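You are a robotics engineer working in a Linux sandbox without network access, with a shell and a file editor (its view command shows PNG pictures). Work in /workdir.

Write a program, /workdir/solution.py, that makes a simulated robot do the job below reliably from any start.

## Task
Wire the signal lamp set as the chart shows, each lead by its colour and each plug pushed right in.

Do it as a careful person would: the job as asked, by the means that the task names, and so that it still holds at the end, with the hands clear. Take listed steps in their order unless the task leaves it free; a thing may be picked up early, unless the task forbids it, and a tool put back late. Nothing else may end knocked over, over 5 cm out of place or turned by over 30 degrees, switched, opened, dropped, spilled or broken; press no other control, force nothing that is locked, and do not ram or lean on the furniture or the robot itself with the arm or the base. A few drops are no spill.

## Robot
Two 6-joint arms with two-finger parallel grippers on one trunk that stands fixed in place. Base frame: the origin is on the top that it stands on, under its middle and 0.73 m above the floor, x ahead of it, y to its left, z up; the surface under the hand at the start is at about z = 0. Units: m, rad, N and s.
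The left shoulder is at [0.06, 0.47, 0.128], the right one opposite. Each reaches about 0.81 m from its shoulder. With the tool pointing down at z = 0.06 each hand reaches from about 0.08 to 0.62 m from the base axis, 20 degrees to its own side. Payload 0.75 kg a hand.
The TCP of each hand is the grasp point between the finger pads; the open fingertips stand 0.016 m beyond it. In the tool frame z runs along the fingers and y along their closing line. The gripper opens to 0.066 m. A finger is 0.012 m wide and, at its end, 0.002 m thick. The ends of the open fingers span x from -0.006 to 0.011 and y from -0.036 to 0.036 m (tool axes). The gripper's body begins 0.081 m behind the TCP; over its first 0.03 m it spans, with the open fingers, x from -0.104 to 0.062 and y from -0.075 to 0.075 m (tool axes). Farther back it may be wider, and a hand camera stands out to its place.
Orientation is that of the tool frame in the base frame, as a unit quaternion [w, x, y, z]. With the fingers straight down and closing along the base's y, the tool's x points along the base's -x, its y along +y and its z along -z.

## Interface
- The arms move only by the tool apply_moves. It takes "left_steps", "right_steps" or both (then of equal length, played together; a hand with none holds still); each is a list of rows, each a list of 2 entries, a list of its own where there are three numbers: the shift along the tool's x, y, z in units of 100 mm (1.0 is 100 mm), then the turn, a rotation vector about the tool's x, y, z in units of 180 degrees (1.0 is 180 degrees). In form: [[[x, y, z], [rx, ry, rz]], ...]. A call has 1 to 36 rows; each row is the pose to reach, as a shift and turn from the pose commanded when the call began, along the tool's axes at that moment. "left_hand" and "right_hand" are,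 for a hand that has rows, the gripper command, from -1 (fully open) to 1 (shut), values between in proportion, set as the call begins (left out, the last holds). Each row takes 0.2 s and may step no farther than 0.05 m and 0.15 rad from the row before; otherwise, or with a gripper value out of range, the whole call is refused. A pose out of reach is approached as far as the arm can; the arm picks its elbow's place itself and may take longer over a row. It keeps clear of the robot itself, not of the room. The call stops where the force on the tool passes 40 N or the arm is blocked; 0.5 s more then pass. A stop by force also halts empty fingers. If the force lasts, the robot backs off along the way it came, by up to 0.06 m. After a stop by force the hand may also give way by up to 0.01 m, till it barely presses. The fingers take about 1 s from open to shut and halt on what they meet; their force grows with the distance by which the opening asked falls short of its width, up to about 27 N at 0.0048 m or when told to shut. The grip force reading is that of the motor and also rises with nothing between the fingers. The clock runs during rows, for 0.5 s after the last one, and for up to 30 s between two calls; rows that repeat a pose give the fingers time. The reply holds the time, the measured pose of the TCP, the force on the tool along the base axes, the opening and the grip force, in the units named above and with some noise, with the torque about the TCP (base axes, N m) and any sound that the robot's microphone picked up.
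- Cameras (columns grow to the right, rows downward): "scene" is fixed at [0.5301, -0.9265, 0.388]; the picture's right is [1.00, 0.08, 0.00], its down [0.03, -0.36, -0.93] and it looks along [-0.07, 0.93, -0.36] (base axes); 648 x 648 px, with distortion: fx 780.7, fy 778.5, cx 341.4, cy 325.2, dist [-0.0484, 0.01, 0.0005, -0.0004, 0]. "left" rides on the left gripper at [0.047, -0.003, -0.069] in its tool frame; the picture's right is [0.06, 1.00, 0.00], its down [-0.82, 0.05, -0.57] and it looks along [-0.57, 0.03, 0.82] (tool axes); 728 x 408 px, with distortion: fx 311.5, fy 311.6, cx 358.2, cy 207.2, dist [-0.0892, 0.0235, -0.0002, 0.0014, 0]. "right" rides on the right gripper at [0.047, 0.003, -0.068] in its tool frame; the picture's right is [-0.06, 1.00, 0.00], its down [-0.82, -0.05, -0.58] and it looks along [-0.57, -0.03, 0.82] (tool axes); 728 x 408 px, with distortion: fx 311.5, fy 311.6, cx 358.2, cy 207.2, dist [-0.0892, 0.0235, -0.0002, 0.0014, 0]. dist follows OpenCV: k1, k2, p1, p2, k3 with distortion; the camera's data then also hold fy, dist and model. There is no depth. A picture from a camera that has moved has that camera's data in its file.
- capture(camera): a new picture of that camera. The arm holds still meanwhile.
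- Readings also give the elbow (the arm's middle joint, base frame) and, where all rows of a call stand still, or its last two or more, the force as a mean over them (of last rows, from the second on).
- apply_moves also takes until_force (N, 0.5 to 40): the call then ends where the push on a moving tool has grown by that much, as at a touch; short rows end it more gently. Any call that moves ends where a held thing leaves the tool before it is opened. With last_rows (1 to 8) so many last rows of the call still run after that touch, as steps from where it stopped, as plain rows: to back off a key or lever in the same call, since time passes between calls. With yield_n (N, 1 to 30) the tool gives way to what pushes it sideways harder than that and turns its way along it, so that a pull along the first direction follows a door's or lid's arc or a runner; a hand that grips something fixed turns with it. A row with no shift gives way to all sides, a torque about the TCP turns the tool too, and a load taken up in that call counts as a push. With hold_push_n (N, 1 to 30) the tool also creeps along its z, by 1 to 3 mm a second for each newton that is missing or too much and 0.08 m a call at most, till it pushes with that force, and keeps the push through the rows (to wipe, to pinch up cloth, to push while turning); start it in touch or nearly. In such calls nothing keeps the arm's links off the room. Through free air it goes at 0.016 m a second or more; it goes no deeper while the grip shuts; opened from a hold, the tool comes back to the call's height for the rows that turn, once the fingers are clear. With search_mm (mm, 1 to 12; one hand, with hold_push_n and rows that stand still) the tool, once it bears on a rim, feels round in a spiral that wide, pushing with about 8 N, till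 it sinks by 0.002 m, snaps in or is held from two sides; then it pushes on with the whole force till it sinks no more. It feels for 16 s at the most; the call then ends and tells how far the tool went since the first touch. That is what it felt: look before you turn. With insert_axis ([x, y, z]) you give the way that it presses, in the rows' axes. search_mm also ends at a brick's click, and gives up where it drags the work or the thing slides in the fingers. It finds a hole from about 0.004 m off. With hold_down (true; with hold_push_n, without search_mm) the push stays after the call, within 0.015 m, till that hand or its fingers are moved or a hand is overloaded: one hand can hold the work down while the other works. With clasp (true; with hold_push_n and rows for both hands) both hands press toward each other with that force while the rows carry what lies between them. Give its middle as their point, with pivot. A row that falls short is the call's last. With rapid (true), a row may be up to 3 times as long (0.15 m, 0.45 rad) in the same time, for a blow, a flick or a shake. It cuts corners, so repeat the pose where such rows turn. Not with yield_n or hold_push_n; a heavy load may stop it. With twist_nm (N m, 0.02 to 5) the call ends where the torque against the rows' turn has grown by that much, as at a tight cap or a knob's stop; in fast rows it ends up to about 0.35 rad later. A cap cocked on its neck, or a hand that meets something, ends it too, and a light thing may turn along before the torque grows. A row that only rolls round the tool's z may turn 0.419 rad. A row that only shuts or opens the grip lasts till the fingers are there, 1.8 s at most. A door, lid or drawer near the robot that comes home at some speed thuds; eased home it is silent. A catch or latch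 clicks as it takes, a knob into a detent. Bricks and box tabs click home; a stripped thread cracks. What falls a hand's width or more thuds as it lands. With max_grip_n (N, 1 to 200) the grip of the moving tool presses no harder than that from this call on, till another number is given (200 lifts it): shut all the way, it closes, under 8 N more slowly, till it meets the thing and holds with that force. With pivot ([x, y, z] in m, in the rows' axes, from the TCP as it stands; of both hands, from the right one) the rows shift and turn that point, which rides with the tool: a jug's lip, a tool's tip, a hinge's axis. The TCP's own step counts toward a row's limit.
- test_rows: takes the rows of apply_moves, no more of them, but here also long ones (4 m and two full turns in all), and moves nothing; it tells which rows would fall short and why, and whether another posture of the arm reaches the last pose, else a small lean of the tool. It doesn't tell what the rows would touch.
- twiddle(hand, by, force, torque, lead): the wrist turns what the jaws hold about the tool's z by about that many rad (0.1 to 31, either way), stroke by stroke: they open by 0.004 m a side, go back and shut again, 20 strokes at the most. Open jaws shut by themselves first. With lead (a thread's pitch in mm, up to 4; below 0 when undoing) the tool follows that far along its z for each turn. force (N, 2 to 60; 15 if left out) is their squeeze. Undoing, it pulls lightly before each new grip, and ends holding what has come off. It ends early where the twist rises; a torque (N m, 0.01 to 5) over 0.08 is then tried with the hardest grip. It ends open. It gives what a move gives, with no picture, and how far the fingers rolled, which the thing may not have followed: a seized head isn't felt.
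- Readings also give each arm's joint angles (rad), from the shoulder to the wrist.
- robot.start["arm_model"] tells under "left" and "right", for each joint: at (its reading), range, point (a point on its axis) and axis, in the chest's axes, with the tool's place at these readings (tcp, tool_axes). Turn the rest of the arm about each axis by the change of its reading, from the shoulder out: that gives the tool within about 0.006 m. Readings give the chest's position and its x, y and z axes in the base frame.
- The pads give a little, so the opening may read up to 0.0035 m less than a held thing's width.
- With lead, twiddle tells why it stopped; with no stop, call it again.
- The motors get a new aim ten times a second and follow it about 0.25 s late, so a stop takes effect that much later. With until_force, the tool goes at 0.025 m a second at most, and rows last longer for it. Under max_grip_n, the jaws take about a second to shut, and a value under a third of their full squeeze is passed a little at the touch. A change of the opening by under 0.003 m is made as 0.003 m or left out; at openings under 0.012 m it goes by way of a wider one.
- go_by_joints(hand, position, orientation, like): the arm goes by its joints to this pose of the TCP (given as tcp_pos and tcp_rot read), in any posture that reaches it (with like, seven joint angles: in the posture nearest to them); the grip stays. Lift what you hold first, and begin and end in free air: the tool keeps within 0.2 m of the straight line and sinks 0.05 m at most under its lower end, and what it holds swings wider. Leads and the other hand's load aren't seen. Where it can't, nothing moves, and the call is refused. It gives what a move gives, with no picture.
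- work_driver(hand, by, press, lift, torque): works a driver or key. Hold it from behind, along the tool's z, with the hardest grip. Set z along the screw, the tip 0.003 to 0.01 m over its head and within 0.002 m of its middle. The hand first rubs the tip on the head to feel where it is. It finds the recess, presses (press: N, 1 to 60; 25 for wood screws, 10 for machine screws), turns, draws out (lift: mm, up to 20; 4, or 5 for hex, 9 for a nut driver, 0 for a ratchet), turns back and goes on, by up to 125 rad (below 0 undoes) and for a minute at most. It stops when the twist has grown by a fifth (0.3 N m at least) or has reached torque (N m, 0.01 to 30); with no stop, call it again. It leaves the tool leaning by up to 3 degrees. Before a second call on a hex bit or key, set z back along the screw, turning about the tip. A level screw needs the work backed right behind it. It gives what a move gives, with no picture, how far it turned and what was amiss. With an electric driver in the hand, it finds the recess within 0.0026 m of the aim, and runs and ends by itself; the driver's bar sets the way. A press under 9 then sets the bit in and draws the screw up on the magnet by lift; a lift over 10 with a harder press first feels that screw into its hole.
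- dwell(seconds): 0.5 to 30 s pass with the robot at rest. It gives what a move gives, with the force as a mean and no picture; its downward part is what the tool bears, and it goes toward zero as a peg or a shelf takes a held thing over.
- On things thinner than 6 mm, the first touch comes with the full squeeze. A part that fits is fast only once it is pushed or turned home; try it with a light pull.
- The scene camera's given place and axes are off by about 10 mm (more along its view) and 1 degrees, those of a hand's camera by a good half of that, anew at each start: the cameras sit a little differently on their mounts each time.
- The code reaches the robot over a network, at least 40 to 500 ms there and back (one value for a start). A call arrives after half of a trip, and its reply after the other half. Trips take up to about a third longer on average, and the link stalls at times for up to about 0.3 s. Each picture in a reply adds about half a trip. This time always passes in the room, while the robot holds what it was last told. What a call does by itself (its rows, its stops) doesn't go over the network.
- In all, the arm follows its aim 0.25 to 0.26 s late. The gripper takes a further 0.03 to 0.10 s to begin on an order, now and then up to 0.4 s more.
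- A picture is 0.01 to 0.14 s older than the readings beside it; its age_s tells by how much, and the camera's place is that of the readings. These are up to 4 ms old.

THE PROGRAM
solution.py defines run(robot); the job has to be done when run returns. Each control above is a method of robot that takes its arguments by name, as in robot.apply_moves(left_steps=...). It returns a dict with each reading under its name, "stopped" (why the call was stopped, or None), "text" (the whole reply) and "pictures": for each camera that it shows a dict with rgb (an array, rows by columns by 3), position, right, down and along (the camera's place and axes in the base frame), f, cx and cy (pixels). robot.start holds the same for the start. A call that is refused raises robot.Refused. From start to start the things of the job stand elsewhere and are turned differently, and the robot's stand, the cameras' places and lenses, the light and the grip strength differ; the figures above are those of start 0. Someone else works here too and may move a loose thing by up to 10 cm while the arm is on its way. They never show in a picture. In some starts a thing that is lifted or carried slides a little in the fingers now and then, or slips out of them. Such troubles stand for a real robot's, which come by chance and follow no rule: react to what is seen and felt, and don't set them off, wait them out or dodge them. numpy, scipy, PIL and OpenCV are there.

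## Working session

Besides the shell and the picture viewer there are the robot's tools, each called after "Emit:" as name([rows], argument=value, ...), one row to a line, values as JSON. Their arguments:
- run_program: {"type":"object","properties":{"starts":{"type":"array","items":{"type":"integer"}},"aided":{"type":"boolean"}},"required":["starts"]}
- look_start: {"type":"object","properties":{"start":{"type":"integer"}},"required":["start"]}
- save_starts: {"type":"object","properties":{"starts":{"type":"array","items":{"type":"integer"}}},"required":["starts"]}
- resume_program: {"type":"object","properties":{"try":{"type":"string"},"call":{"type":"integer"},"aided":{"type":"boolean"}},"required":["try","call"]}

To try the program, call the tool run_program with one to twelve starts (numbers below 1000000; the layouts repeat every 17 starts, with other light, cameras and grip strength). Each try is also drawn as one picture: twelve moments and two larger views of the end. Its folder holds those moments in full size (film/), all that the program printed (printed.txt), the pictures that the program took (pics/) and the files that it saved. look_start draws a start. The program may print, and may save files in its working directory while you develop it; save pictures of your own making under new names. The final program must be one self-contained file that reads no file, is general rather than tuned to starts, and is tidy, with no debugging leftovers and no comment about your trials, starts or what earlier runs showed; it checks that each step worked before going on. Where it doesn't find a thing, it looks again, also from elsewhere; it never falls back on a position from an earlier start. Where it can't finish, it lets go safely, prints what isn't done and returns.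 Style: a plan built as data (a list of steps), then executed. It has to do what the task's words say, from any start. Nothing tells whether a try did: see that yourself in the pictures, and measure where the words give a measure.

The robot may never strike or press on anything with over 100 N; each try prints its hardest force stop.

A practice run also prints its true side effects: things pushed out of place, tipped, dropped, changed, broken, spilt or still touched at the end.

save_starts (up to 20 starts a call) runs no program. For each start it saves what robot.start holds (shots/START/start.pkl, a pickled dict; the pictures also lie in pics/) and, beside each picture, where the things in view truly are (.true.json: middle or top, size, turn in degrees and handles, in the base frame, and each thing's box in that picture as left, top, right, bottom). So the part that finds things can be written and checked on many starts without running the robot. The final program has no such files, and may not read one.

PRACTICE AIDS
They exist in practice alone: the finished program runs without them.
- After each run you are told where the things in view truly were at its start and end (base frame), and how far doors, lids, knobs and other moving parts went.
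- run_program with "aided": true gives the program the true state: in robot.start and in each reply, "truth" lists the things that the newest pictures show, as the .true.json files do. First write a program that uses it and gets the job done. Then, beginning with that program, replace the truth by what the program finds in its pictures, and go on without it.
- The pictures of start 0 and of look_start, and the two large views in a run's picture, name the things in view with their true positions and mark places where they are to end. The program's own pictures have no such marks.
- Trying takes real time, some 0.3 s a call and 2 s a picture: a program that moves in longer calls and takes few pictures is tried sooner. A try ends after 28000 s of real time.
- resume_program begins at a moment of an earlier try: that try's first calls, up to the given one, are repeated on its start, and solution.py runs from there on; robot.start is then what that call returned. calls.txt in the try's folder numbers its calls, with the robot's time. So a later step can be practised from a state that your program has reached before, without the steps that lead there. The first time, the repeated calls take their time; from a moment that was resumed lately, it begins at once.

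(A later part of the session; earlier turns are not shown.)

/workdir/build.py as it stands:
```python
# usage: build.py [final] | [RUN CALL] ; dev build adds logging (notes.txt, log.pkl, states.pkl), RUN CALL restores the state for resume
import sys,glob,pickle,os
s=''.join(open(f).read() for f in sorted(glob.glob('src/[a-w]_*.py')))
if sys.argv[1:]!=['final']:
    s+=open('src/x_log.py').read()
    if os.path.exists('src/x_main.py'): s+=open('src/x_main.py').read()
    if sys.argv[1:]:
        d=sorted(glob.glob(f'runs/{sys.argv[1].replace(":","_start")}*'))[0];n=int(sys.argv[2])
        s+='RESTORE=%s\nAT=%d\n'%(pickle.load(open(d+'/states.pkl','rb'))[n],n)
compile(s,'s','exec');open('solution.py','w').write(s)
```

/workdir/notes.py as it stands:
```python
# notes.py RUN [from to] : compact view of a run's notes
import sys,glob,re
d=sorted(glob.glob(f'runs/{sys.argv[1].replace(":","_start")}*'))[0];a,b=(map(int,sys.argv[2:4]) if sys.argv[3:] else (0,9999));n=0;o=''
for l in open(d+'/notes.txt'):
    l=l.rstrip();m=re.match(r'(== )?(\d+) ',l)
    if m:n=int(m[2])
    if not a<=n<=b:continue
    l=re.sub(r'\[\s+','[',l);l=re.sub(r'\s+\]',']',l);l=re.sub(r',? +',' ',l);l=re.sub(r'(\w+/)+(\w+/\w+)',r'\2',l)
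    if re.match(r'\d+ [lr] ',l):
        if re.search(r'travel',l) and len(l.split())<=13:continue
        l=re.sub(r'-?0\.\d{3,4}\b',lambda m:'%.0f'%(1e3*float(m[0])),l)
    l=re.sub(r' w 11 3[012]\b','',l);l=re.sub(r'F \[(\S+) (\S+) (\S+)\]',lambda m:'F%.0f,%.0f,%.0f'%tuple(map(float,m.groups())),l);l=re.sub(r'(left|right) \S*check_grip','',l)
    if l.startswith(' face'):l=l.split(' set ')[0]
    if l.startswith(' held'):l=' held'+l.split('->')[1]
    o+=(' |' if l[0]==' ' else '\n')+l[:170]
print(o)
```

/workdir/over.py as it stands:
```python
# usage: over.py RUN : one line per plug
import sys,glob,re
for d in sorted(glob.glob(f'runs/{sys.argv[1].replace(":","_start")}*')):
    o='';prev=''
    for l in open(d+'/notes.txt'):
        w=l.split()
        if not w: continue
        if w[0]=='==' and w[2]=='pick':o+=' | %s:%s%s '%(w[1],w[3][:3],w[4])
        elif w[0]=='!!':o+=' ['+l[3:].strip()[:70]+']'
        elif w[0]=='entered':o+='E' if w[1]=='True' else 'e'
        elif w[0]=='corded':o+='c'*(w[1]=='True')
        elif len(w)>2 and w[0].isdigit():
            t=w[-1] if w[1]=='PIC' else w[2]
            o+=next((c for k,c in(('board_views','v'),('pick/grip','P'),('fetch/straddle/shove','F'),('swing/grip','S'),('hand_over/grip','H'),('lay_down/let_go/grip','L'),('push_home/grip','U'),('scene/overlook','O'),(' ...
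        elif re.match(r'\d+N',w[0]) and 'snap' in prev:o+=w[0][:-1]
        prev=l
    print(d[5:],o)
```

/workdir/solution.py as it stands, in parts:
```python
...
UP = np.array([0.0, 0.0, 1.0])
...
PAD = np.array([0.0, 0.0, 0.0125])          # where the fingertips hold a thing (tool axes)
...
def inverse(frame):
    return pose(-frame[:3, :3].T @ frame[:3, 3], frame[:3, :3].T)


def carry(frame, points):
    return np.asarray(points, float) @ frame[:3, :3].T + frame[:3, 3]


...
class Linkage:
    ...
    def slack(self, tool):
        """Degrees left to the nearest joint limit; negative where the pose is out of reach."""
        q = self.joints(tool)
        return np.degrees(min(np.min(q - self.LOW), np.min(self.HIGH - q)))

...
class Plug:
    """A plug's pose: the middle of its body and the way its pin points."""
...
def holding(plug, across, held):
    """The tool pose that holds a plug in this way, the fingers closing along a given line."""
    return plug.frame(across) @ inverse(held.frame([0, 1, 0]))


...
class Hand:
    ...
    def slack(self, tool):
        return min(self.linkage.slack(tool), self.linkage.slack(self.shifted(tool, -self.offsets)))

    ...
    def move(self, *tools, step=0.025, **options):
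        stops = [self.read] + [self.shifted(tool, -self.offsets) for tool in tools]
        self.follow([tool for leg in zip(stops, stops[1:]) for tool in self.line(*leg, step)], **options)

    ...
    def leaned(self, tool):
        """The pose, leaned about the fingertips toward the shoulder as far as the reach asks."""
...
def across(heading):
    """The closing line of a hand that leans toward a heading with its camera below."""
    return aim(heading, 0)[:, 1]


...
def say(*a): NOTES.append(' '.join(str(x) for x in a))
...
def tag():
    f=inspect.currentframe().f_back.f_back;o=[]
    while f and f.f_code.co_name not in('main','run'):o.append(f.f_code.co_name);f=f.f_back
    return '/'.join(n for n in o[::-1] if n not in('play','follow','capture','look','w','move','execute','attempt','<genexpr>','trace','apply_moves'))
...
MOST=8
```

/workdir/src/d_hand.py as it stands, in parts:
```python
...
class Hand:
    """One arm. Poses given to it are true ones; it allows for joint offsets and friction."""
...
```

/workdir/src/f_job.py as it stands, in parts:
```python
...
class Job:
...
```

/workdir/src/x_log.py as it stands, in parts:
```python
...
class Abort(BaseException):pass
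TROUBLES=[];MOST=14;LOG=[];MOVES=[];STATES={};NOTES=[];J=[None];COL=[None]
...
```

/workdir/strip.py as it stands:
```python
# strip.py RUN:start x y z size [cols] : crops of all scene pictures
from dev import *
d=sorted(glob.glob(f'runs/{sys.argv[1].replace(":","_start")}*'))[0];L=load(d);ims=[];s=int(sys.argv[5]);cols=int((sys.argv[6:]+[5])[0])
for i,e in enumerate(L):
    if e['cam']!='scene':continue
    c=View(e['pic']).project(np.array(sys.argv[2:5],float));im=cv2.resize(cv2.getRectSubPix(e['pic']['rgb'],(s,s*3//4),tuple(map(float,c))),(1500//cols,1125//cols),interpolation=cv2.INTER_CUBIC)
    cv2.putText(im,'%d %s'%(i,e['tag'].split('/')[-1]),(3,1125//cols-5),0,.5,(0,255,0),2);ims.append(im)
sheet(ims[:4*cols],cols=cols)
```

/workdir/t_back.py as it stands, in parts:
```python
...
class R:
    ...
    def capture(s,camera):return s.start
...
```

View /workdir/v/a.png

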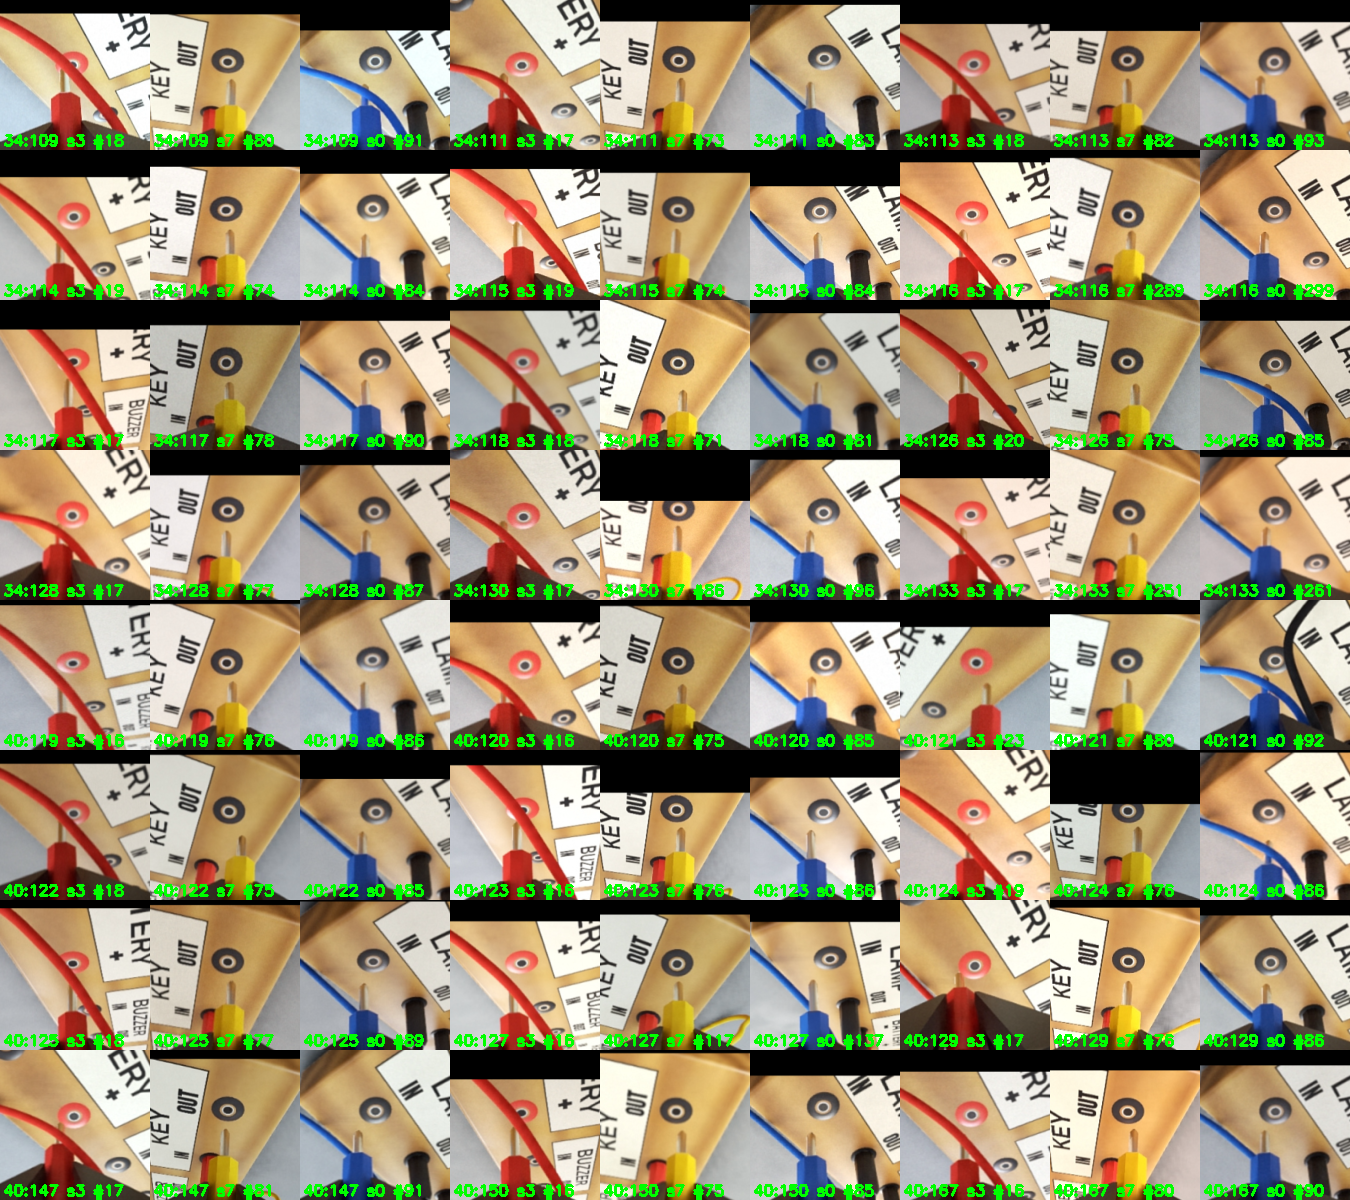

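```bash
cd /workdir && sed -i "s/o+='c'\*(w\[1\]=='True')/o+='c'*(w[1]!='[]')/" over.py && python over.py 040 | cut -c1-230 && python notes.py 040:123 19 62 | cut -c1-140 | head -32 && python build.py 040:123 29 && cat > old/x_film2.py <<'E'
_play=Hand.play
def play(h,commands,width=None,**o):
    if len(commands)>5 and not o and h.held:
        for i in range(0,len(commands),FSTEP):
            _play(h,commands[i:i+FSTEP],width);h.robot.capture(camera='scene')
    else:_play(h,commands,width,**o)
Hand.play=play;FSTEP=4
def enter(*a):TROUBLES.extend([0]*MOST);raise Abort('done')
Job.enter=enter
E
```

```text
040_start119  | 19:red3 vPSE20 | 70:red6 vPHE20 | 122:bla2 vPHE20 | 175:bla1 vvPHeE17 | 242:yel4 vPSE13 | 287:yel7 vPL | 305:yel7 vPSE23 | 357:blu0 vPSE13 | 401:blu5 vPSE20v
040_start120  | 19:red3 vPScE17 | 74:red6 vPHE17 | 125:bla2 vPHE23 | 178:bla1 vPHE13 | 221:yel4 vPSE13 | 265:yel7 vPL | 282:yel7 vPSE13 | 332:blu0 vPSE13 | 383:blu5 vPHcE17v
040_start121  | 37:red3 vPHE20 | 90:red6 vPHE25 | 146:bla2 vPScE13 | 195:bla1 vvPHcE17 | 256:yel4 vPSE13 | 300:yel7 vPSE [the plug did not snap home]R30 | 385:blu0 vPScE17 | 444:blu5 vPHE13v
040_start122  | 25:red3 vPSE20 | 78:red6 vPHE17 | 127:bla2 vPHeE20 | 190:bla1 vPHE23 | 243:yel4 vPSeE25 | 307:yel7 vPSE13 | 356:blu0 vPSE13 | 399:blu5 vPHE23v
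040_start123  | 19:red3 vPSE11 | 62:red6 vPHE20 | 113:bla2 vPHE13 | 160:bla1 vvPHE25 | 217:yel4 vPScccE23 | 285:yel7 vPSE13 | 328:blu0 vPSeE17 | 389:blu5 vPHE23v
040_start124  | 21:red3 vPSScE17 | 87:red6 vPHE13 | 132:bla2 vPHE20 | 185:bla1 vPHE13 | 229:yel4 vPSE27 | 286:yel7 vPSSE17 | 346:blu0 vPScE17 | 403:blu5 vPHcccE11v
040_start125  | 19:red3 vPSSE17 | 81:red6 vPHE11 | 126:bla2 vPHE13 | 171:bla1 vPHE17 | 222:yel4 vPScE11 | 271:yel7 vPL | 288:yel7 vPSE20 | 339:blu0 vPSSE20 | 400:blu5 vPHcccccE20v
040_start127  | 19:red3 vPSceeeeeeeee [the pin did not find the socket] | 147:red3 eeeeE13 | 210:red6 vPHE17 | 260:bla2 vPHE13 | 304:bla1 vPHE11 | 346:yel4 vPSScccccE11 | 419:yel7 vPL | 436:yel7 vPL | 452:yel7 vPSeeeeeE13 | 549:bl
040_start129  | 22:red3 vPSE17 | 73:red6 vPHE13 | 118:bla2 vPHE13 | 171:bla1 vPHE20 | 223:yel4 vPScE23 | 280:yel7 vPL | 298:yel7 vPSE17 | 347:blu0 vPSE20 | 400:blu5 vPHE17v
040_start147  | 21:red3 vPScE11 | 69:red6 vPHE17 | 121:bla2 vPHE11 | 166:bla1 vvPHSE13 | 222:yel4 vPSSE13 | 276:yel7 vPL | 293:yel7 vPSE13 | 342:blu0 vPSE20 | 394:blu5 vPHE13v
040_start150  | 19:red3 vPSE13 | 63:red6 vPHeE20 | 124:bla2 vPHE13 | 171:bla1 vPHE13 | 221:yel4 vPSE20 | 273:yel7 vPL | 290:yel7 vPSE13 | 333:blu0 vPSE17 | 384:blu5 vPHcccccE17v
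040_start167  | 19:red3 vPSeE24 | 83:red6 vPHE23 | 136:bla2 vPHE20 | 191:bla1 vvPL | 209:bla1 vvvPHE23 | 268:yel4 vPScE11 | 316:yel7 vPSE20 | 368:blu0 vPSE17 | 419:blu5 vPHE13v

19 PIC 8 scene chart_views/scene
== 19 pick red 3
20 PIC 9 scene seek/scene | red [119 -292 16] h-1 s0.99 | red [119 -237 15] h-1 s0.98
21 r board_views/travel 14 [523 -270 206] F-9,-4,-4 w 66 0
22 PIC 10 right seek/board_views | red [121 -295 16] h0 s1.00 | red [121 -238 16] h1 s1.00 | pick right 0.04 q [32. 51. 86. -19. 27. -132.] 
23 r come_over/travel 36 [511 -225 170] F5,4,-0 w 32 0
24 r come_over/travel 6 [510 -226 79] F1,-0,2 w 32 0
25 PIC 11 right pick/come_over
26 r pick/straddle 6 [527 -216 42] F-4,-3,-0 w 32 0
27 r settle/shift 7 [529 -216 36] F-5,-2,1 w 32 0 | off [1. 0.6 0.7]
28 r pick/straddle 5 [529 -218 24] F1,0,2 w 23 0
29 r straddle/shove 3 [528 -218 24] F1,1,2 w 23 0 | 3N [0.5 -1.2 0.9]
30 r pick/grip 1 [528 -218 24] F-0,-0,2 w 11 33
31 r work_through/pick 5 [525 -220 92] F1,1,-3 w 11 33
32 PIC 12  | held 38.6@61 d0.1 s1.00 | grip None tilt 91 tip [147.2 -239.2 85.7]
== 32 make_upright red 3
33 r swing/travel 34 [530 -219 83] F1,1,2 w 11 33
34 r make_upright/swing 6 [528 -222 58] F1,2,2 w 11 33
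35 r swing/bear_down 8 [528 -222 56] F-1,-0,5 w 11 11
36 r swing/bear_down 6 [528 -219 56] F0,1,6 w 12 12
37 r swing/bear_down 6 [528 -217 55] F-2,2,5 w 12 11
38 PIC 13 right make_upright/swing | held 37.1@38 d1.8 s0.92
39 r swing/bear_down 6 [529 -216 55] F-2,2,6 w 11 12
40 r swing/grip 1 [529 -216 55] F-3,0,6 w 11 33
41 r make_upright/swing 4 [526 -216 92] F0,-1,-3 w 11 33
42 PIC 14  | held 37.2@40 d-0.6 s0.96 | face 101/6 [-1.7 1.8 -1.4] | grip None tilt 7 tip [108. -240.5 48.]
== 42 plug_in red 3
43 PIC 15 scene plug_in/scene
44 r plug_in/bring 20 [549 -1 101] F-4,-3,-0 w 11 33
45 r plug_in/hover 11 [469 -20 98] F6,6,0 w 11 34
46 PIC 16 right plug_in/hover | held 38.4@40 d-0.6 s0.96 | face 72/23 [0.9 -0.5 1.]
```

```bash
cd /workdir && python build.py 040:123 32 && cat old/x_film2.py >> solution.py
```

```text
(no output)
```

Emit:
resume_program(try="040_start123", call=32)

```text
start 123: the program ran to its end; ended at 136 s after 64 calls; force stops 0; side effects: sg red lead b is still touched; picture: runs/041_start123/film.png
truly, at the start (base frame, m): red lead middle [0.428, -0.241, 0.012]; red plug middle [0.543, -0.269, 0.015], turned 90.0 degrees; red plug middle [0.543, -0.213, 0.015], turned 90.0 degrees; yellow lead middle [0.446, 0.399, 0.012]; yellow plug middle [0.561, 0.372, 0.015], turned 90.0 degrees; yellow plug middle [0.561, 0.427, 0.015], turned 90.0 degrees; blue lead middle [0.453, -0.351, 0.012]; blue plug middle [0.568, -0.378, 0.015], turned 90.0 degrees; blue plug middle [0.568, -0.323, 0.015], turned 90.0 degrees; black lead middle [0.421, 0.289, 0.012]; black plug middle [0.536, 0.261, 0.015], turned 90.0 degrees; black plug middle [0.536, 0.317, 0.015], turned 90.0 degrees; wiring chart middle [0.161, 0.072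, 0.133], turned 88.0 degrees; signal lamp set middle [0.419, 0.024, 0.049], turned 90.0 degrees; signal project board middle [0.504, 0.024, 0.005], turned 90.0 degrees
truly, at the end (base frame, m): red lead middle [0.467, -0.071, 0.059]; red plug middle [0.537, -0.236, 0.016], turned -70.0 degrees; red plug middle [0.473, -0.004, 0.079], turned -25.0 degrees; yellow lead middle [0.446, 0.399, 0.012]; yellow plug middle [0.561, 0.372, 0.015], turned 90.0 degrees; yellow plug middle [0.561, 0.427, 0.015], turned 90.0 degrees; blue lead middle [0.453, -0.351, 0.012]; blue plug middle [0.568, -0.378, 0.015], turned 90.0 degrees; blue plug middle [0.568, -0.323, 0.015], turned 90.0 degrees; black lead middle [0.421, 0.289, 0.012]; black plug middle [0.536, 0.261, 0.015], turned 90.0 degrees; black plug middle [0.536, 0.317, 0.015], turned 90.0 degrees; signal lamp set middle [0.419, 0.024, 0.049], turned 90.0 degrees; signal project board middle [0.504, 0.024, 0.005], turned 90.0 degrees; wiring chart middle [0.161, 0.072, 0.133], turned 88.0 degrees
')
                                            ^^^^^^^^^^^^^^^^^^^
<run_path>.Abort: done

home set() filled 0 pics 32
```

```bash
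cd /workdir && python strip.py 041 0.5 -0.2 0.06 330 5
```

```text
(no output)
```

View /workdir/v/a.png

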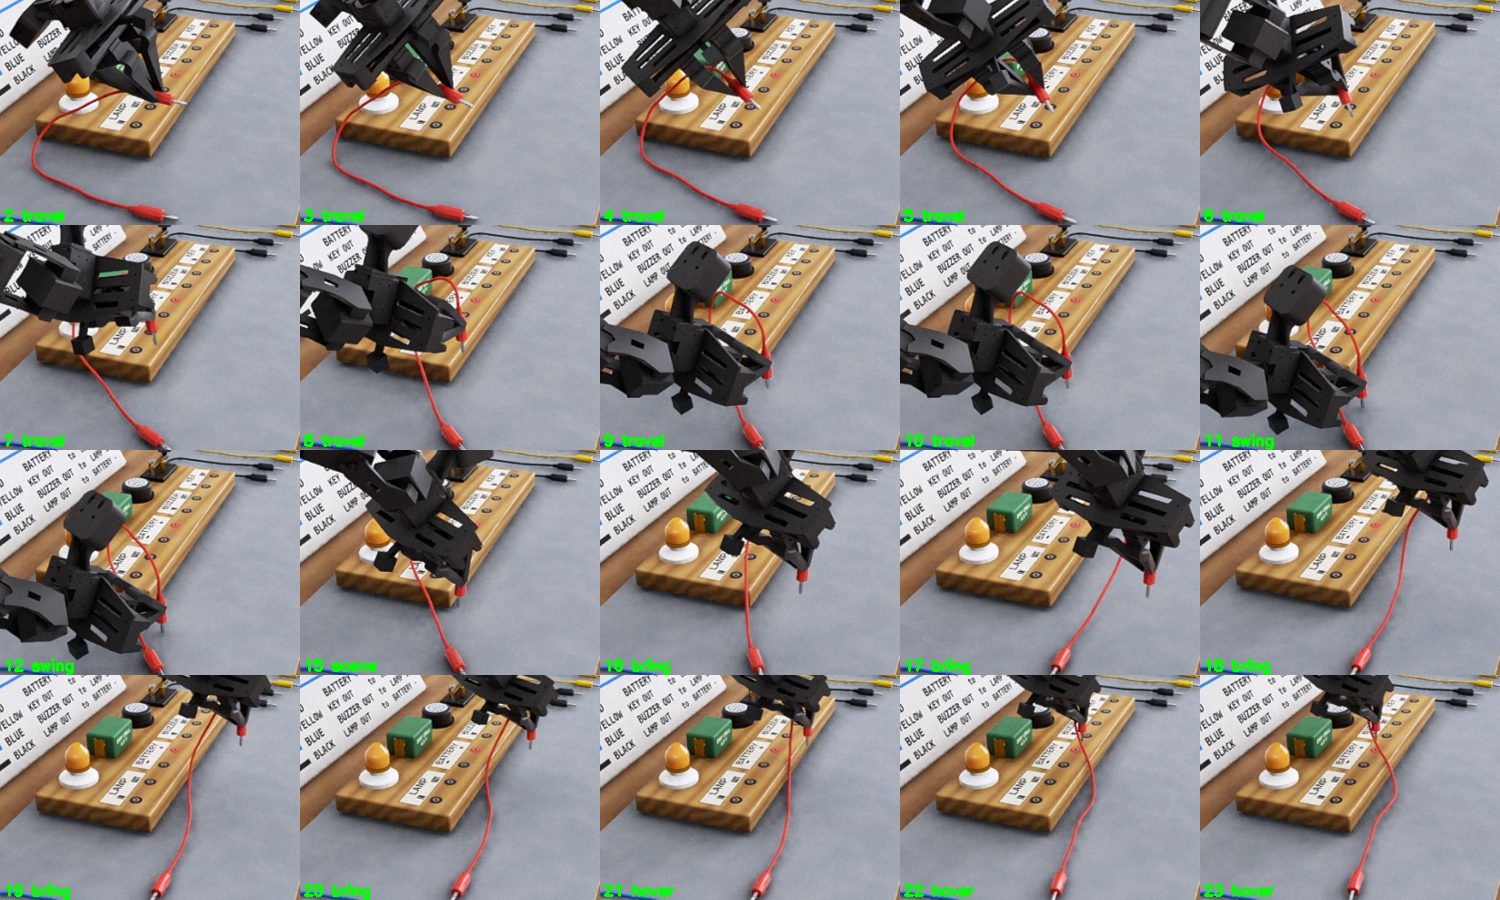

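```bash
cd /workdir; grep "== .* make_upright yellow 4" runs/040_start1{24,19,29}/notes.txt; python notes.py 040:124 229 256 | cut -c1-150;  python notes.py 040:119 242 270 | cut -c1-150 | grep -v "straddle\|settle\|bear"
```

```text
runs/040_start124/notes.txt:== 242 make_upright yellow 4
runs/040_start119/notes.txt:== 255 make_upright yellow 4
runs/040_start129/notes.txt:== 236 make_upright yellow 4

229 r park/travel 22 [412 -415 225] F5,1,2 w 20 0
== 229 push_home black 1
== 229 pick yellow 4
230 PIC 57 scene seek/scene | yellow [143 404 17] h8 s0.92 | yellow [143 348 16] h17 s0.92
231 l board_views/travel 11 [511 388 213] F-6,1,-3 w 66 0
232 PIC 58 left seek/board_views | yellow [141 404 15] h8 s0.98 | yellow [143 348 16] h7 s0.98 | pick left 0.04 q [-23. 56. 95. 43. 25. 115.] lean 0
233 l come_over/travel 36 [514 335 143] F2,0,2 w 32 0
234 l come_over/travel 5 [517 334 74] F1,-0,2 w 32 0
235 PIC 59 left pick/come_over
236 l pick/straddle 6 [535 346 39] F-3,2,1 w 32 0
237 l settle/shift 7 [535 344 31] F-4,2,3 w 32 0 | off [-0.7 1.5 -0.3]
238 l pick/straddle 5 [536 343 20] F-2,0,5 w 23 1
239 l straddle/shove 3 [536 343 20] F3,-2,4 w 23 0 | 3N [0.5 -0.6 0.5]
240 l pick/grip 1 [536 347 20] F-0,0,7 w 11 33
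241 l work_through/pick 5 [531 347 89] F-0,1,-3 w 11 33
242 PIC 60  | held 38.6@58 d0.8 s1.00 | grip None tilt 93 tip [169.8 354.3 87.4]
== 242 make_upright yellow 4
243 l swing/travel 33 [558 312 87] F2,0,3 w 11 33
244 l make_upright/swing 5 [550 312 65] F0,0,1 w 11 33
245 l swing/bear_down 8 [551 312 64] F-2,-0,6 w 11 11
246 l swing/bear_down 6 [549 308 62] F-1,-2,6 w 11 11
247 l swing/bear_down 6 [548 305 59] F-2,-3,6 w 11 12
248 PIC 61 left make_upright/swing | held 36.7@38 d2.6 s0.92
249 l swing/bear_down 6 [548 304 58] F-6,-4,4 w 11 12
250 l swing/grip 1 [548 304 58] F-4,-2,7 w 11 33
251 l make_upright/swing 4 [542 298 96] F-0,0,-2 w 11 34
252 PIC 62  | held 36.8@37 d1.4 s1.00 | grip None tilt 4 tip [130.5 312. 48.7]
== 252 plug_in yellow 4
253 PIC 63 scene plug_in/scene
254 l plug_in/bring 28 [581 19 90] F-7,7,-1 w 11 33
255 l plug_in/hover 10 [508 29 94] F7,-7,-1 w 11 33
256 PIC 64 left plug_in/hover | held 36.9@39 d1.3 s0.87 | face 49/4 [1.3 -0.4 -1.8]

242 r park/travel 21 [418 -423 221] F1,1,-2 w 0.02 0
== 242 pick yellow 4
243 PIC 55 scene seek/scene | yellow [143 402 15] h-9 s1.00 | yellow [143 345 15] h-8 s1.00
244 l board_views/travel 11 [555 328 207] F-7,2,-3 w 66 0
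245 PIC 56 left seek/board_views | yellow [140 406 16] h-9 s0.97 | yellow [139 350 16] h-10 s0.94 | pick left 0.04 q [-25. 50. 85. 36. 27. 139.] lean 
246 l come_over/travel 36 [560 274 129] F1,0,2 w 32 0
247 l come_over/travel 4 [560 273 84] F2,0,2 w 32 0
248 PIC 57 left pick/come_over
253 l pick/grip 1 [579 268 27] F4,-3,3 w 11 33
254 l work_through/pick 5 [578 269 94] F-1,0,-3 w 11 33
255 PIC 58  | held 39.1@56 d-0.1 s0.98 | grip None tilt 90 tip [167.7 343.7 81.8]
== 255 make_upright yellow 4
256 l swing/travel 36 [566 306 80] F0,-1,3 w 11 33
257 l make_upright/swing 6 [564 307 55] F1,0,1 w 11 33
261 PIC 59 left make_upright/swing | held 37.2@33 d-1.5 s0.94
263 l swing/grip 1 [566 306 56] F-3,-0,6 w 11 33
264 l make_upright/swing 4 [560 305 93] F0,1,-3 w 11 33
265 PIC 60  | held 36.9@25 d-1.1 s1.00 | face 70/1 [-2.7 -3.4 -2.3] | grip None tilt 10 tip [104.4 361.4 46.6]
== 265 plug_in yellow 4
266 PIC 61 scene plug_in/scene
267 l plug_in/bring 28 [527 -47 101] F-8,7,-1 w 11 33
268 l plug_in/hover 11 [452 -20 104] F8,-8,0 w 11 33
269 PIC 62 left plug_in/hover | held 36.9@25 d-1.1 s1.00 | face 85/6 [2. 2.7 1.3]
270 l plug_in/hover 3 [453 -27 102] F-6,7,-1 w 11 33
```

```bash
cd /workdir && python build.py 040:124 252 && cat old/x_film2.py >> solution.py && echo "FSTEP=3" >> solution.py
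```

```text
(no output)
```

Emit:
resume_program(try="040_start124", call=252)

```text
start 124: the program ran to its end; ended at 626 s after 72 calls; force stops 0; side effects: sg yellow lead a is still touched; sg black lead is still touched; picture: runs/042_start124/film.png
truly, at the start (base frame, m): red lead middle [0.506, -0.294, 0.012]; red plug middle [0.624, -0.304, 0.015], turned 99.0 degrees; red plug middle [0.615, -0.249, 0.015], turned 98.0 degrees; yellow lead middle [0.431, 0.342, 0.012]; yellow plug middle [0.549, 0.332, 0.015], turned 99.0 degrees; yellow plug middle [0.54, 0.387, 0.015], turned 98.0 degrees; blue lead middle [0.547, -0.399, 0.012]; blue plug middle [0.665, -0.409, 0.015], turned 99.0 degrees; blue plug middle [0.656, -0.354, 0.015], turned 98.0 degrees; black lead middle [0.422, 0.23, 0.012]; black plug middle [0.54, 0.219, 0.015], turned 99.0 degrees; black plug middle [0.532, 0.274, 0.015], turned 98.0 degrees; wiring chart middle [0.211, -0.088, 0.133], turned 89.0 degrees; signal lamp set middle [0.458, -0.033, 0.049], turned 99.0 degrees; signal project board middle [0.542, -0.02, 0.005], turned 99.0 degrees
truly, at the end (base frame, m): red lead middle [0.506, -0.007, 0.066]; red plug middle [0.489, 0.096, 0.049], turned 22.0 degrees; red plug middle [0.511, -0.05, 0.049], turned -20.0 degrees; yellow lead middle [0.529, 0.05, 0.044]; yellow plug middle [0.507, 0.004, 0.077], turned -108.0 degrees; yellow plug middle [0.541, 0.226, 0.015], turned -13.0 degrees; blue lead middle [0.547, -0.399, 0.012]; blue plug middle [0.665, -0.409, 0.015], turned 99.0 degrees; blue plug middle [0.656, -0.354, 0.015], turned 98.0 degrees; black lead middle [0.505, -0.064, 0.087]; black plug middle [0.518, -0.098, 0.049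], turned 159.0 degrees; black plug middle [0.526, -0.147, 0.049], turned 126.0 degrees; signal lamp set middle [0.458, -0.033, 0.049], turned 99.0 degrees; signal project board middle [0.542, -0.02, 0.005], turned 99.0 degrees; wiring chart middle [0.211, -0.088, 0.133], turned 89.0 degrees
')
                                            ^^^^^^^^^^^^^^^^^^^
<run_path>.Abort: done

home {1, 2, 3, 6} filled 4 pics 38
```

```bash
cd /workdir && python strip.py 042 0.56 0.14 0.06 200 4
```

```text
(no output)
```

View /workdir/v/a.png

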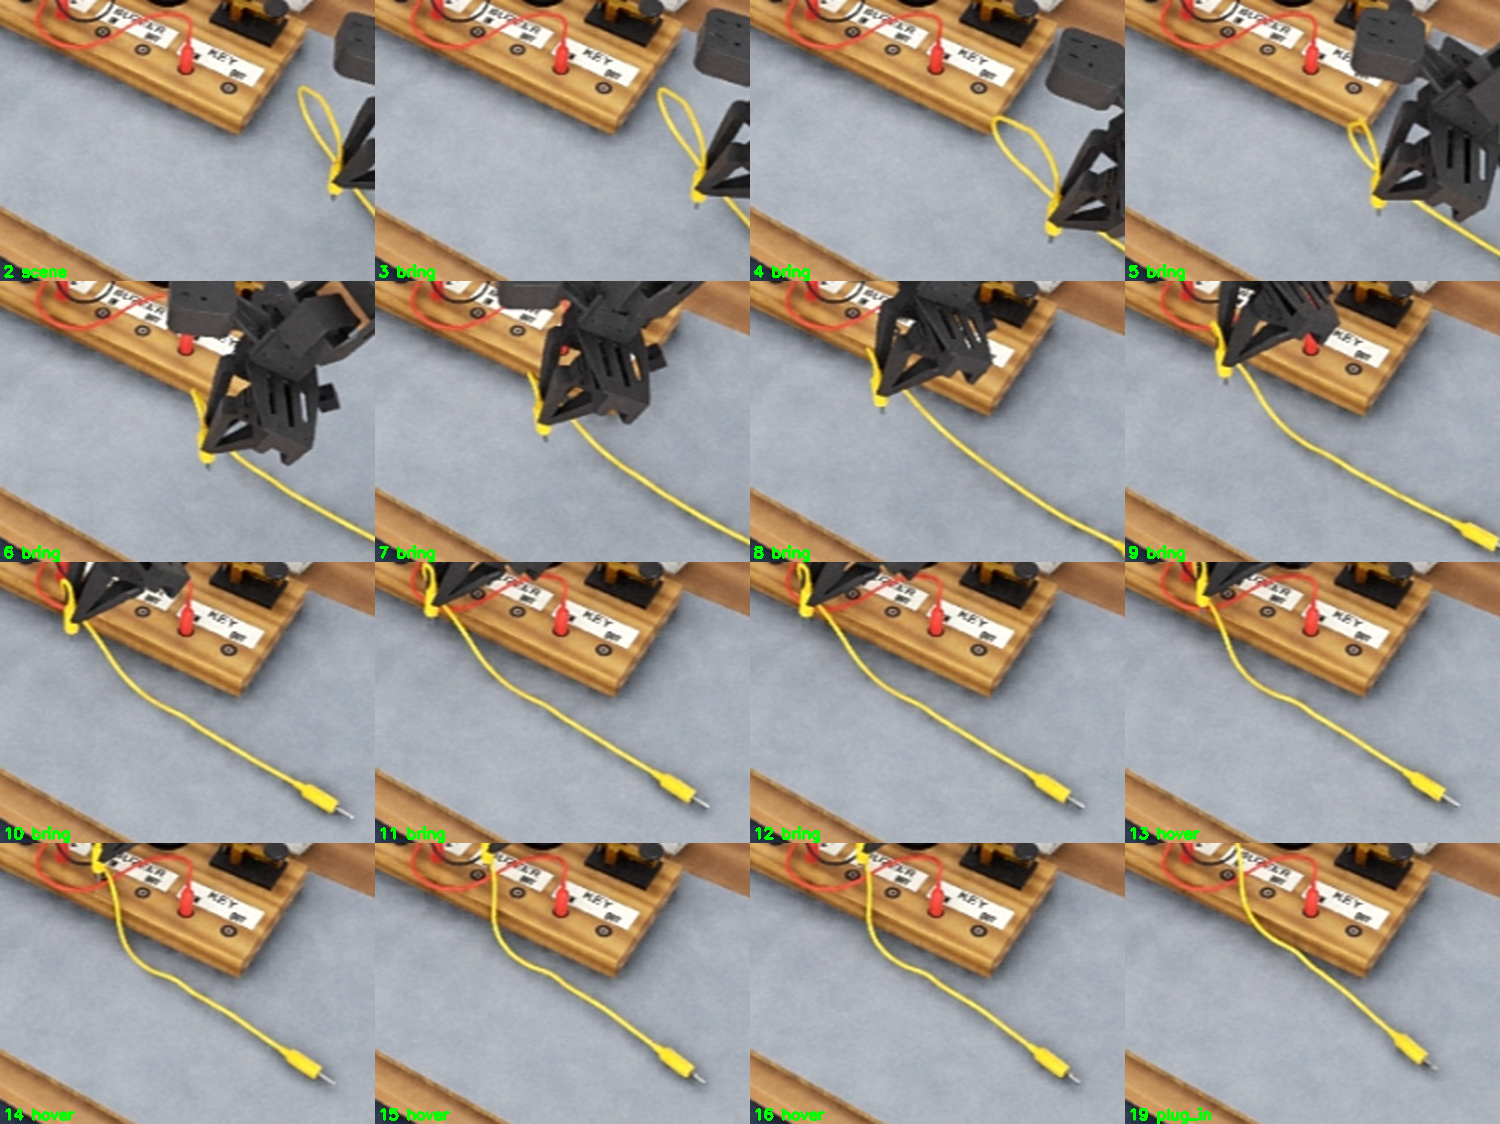

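```bash
cd /workdir; cat > /tmp/x1.py <<'E'
_bring=Job.bring
def bring(self,hand,colour,tool):
    if 'plug_in' in tag() and colour not in self.bench.filled.values():
        def at(x,y,z,heading):
            p=Plug(carry(self.bench.set,[x,y,z]),-UP)
            return hand.leaned(holding(p,across(heading*hand.sign),hand.held))
        x,y,z=carry(inverse(self.bench.set)@hand.tool,PAD)
        last=carry(inverse(self.bench.set)@tool,PAD)[1]
        stops=[at(x,y,.11,H0)]
        for share in np.linspace(0,1,int(abs(y-last)/.08)+1,endpoint=False)[1:]:
            yy=y+share*(last-y);stops.append(at(np.interp(abs(yy),[.05,.22],[.16,LX]),yy,.11,H0*(1-share)+H1*share))
        say('slack',[round(hand.slack(s)) for s in stops])
        hand.move(*stops,tool)
    else:_bring(self,hand,colour,tool)
Job.bring=bring;H0=30;H1=-20;LX=.19;FSTEP=4
E
python build.py 040:124 252 && cat old/x_film2.py /tmp/x1.py >> solution.py
```

```text
(no output)
```

Emit:
resume_program(try="040_start124", call=252)

```text
start 124: the program ran to its end; ended at 593 s after 36 calls; force stops 0; side effects: sg yellow lead a is still touched; picture: runs/043_start124/film.png
truly, at the start (base frame, m): red lead middle [0.506, -0.294, 0.012]; red plug middle [0.624, -0.304, 0.015], turned 99.0 degrees; red plug middle [0.615, -0.249, 0.015], turned 98.0 degrees; yellow lead middle [0.431, 0.342, 0.012]; yellow plug middle [0.549, 0.332, 0.015], turned 99.0 degrees; yellow plug middle [0.54, 0.387, 0.015], turned 98.0 degrees; blue lead middle [0.547, -0.399, 0.012]; blue plug middle [0.665, -0.409, 0.015], turned 99.0 degrees; blue plug middle [0.656, -0.354, 0.015], turned 98.0 degrees; black lead middle [0.422, 0.23, 0.012]; black plug middle [0.54, 0.219, 0.015], turned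 99.0 degrees; black plug middle [0.532, 0.274, 0.015], turned 98.0 degrees; wiring chart middle [0.211, -0.088, 0.133], turned 89.0 degrees; signal lamp set middle [0.458, -0.033, 0.049], turned 99.0 degrees; signal project board middle [0.542, -0.02, 0.005], turned 99.0 degrees
truly, at the end (base frame, m): red lead middle [0.508, -0.007, 0.066]; red plug middle [0.489, 0.096, 0.049], turned 21.0 degrees; red plug middle [0.511, -0.05, 0.049], turned -21.0 degrees; yellow lead middle [0.537, 0.091, 0.042]; yellow plug middle [0.505, 0.003, 0.078], turned -112.0 degrees; yellow plug middle [0.558, 0.28, 0.015], turned -6.0 degrees; blue lead middle [0.547, -0.399, 0.012]; blue plug middle [0.665, -0.409, 0.015], turned 99.0 degrees; blue plug middle [0.656, -0.354, 0.015], turned 98.0 degrees; black lead middle [0.506, -0.066, 0.086]; black plug middle [0.518, -0.098, 0.049], turned 159.0 degrees; black plug middle [0.526, -0.147, 0.049], turned 127.0 degrees; signal lamp set middle [0.458, -0.033, 0.049], turned 99.0 degrees; signal project board middle [0.542, -0.02, 0.005], turned 99.0 degrees; wiring chart middle [0.211, -0.088, 0.133], turned 89.0 degrees
')
                                            ^^^^^^^^^^^^^^^^^^^
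<run_path>.Abort: done

home {1, 2, 3, 6} filled 4 pics 20
```

```bash
cd /workdir && python strip.py 043 0.55 0.12 0.10 210 5; grep "slack\|corded" runs/043*/notes.txt
```

```text
slack [44, 34, 24, 6]
   corded [] tilt 1
```

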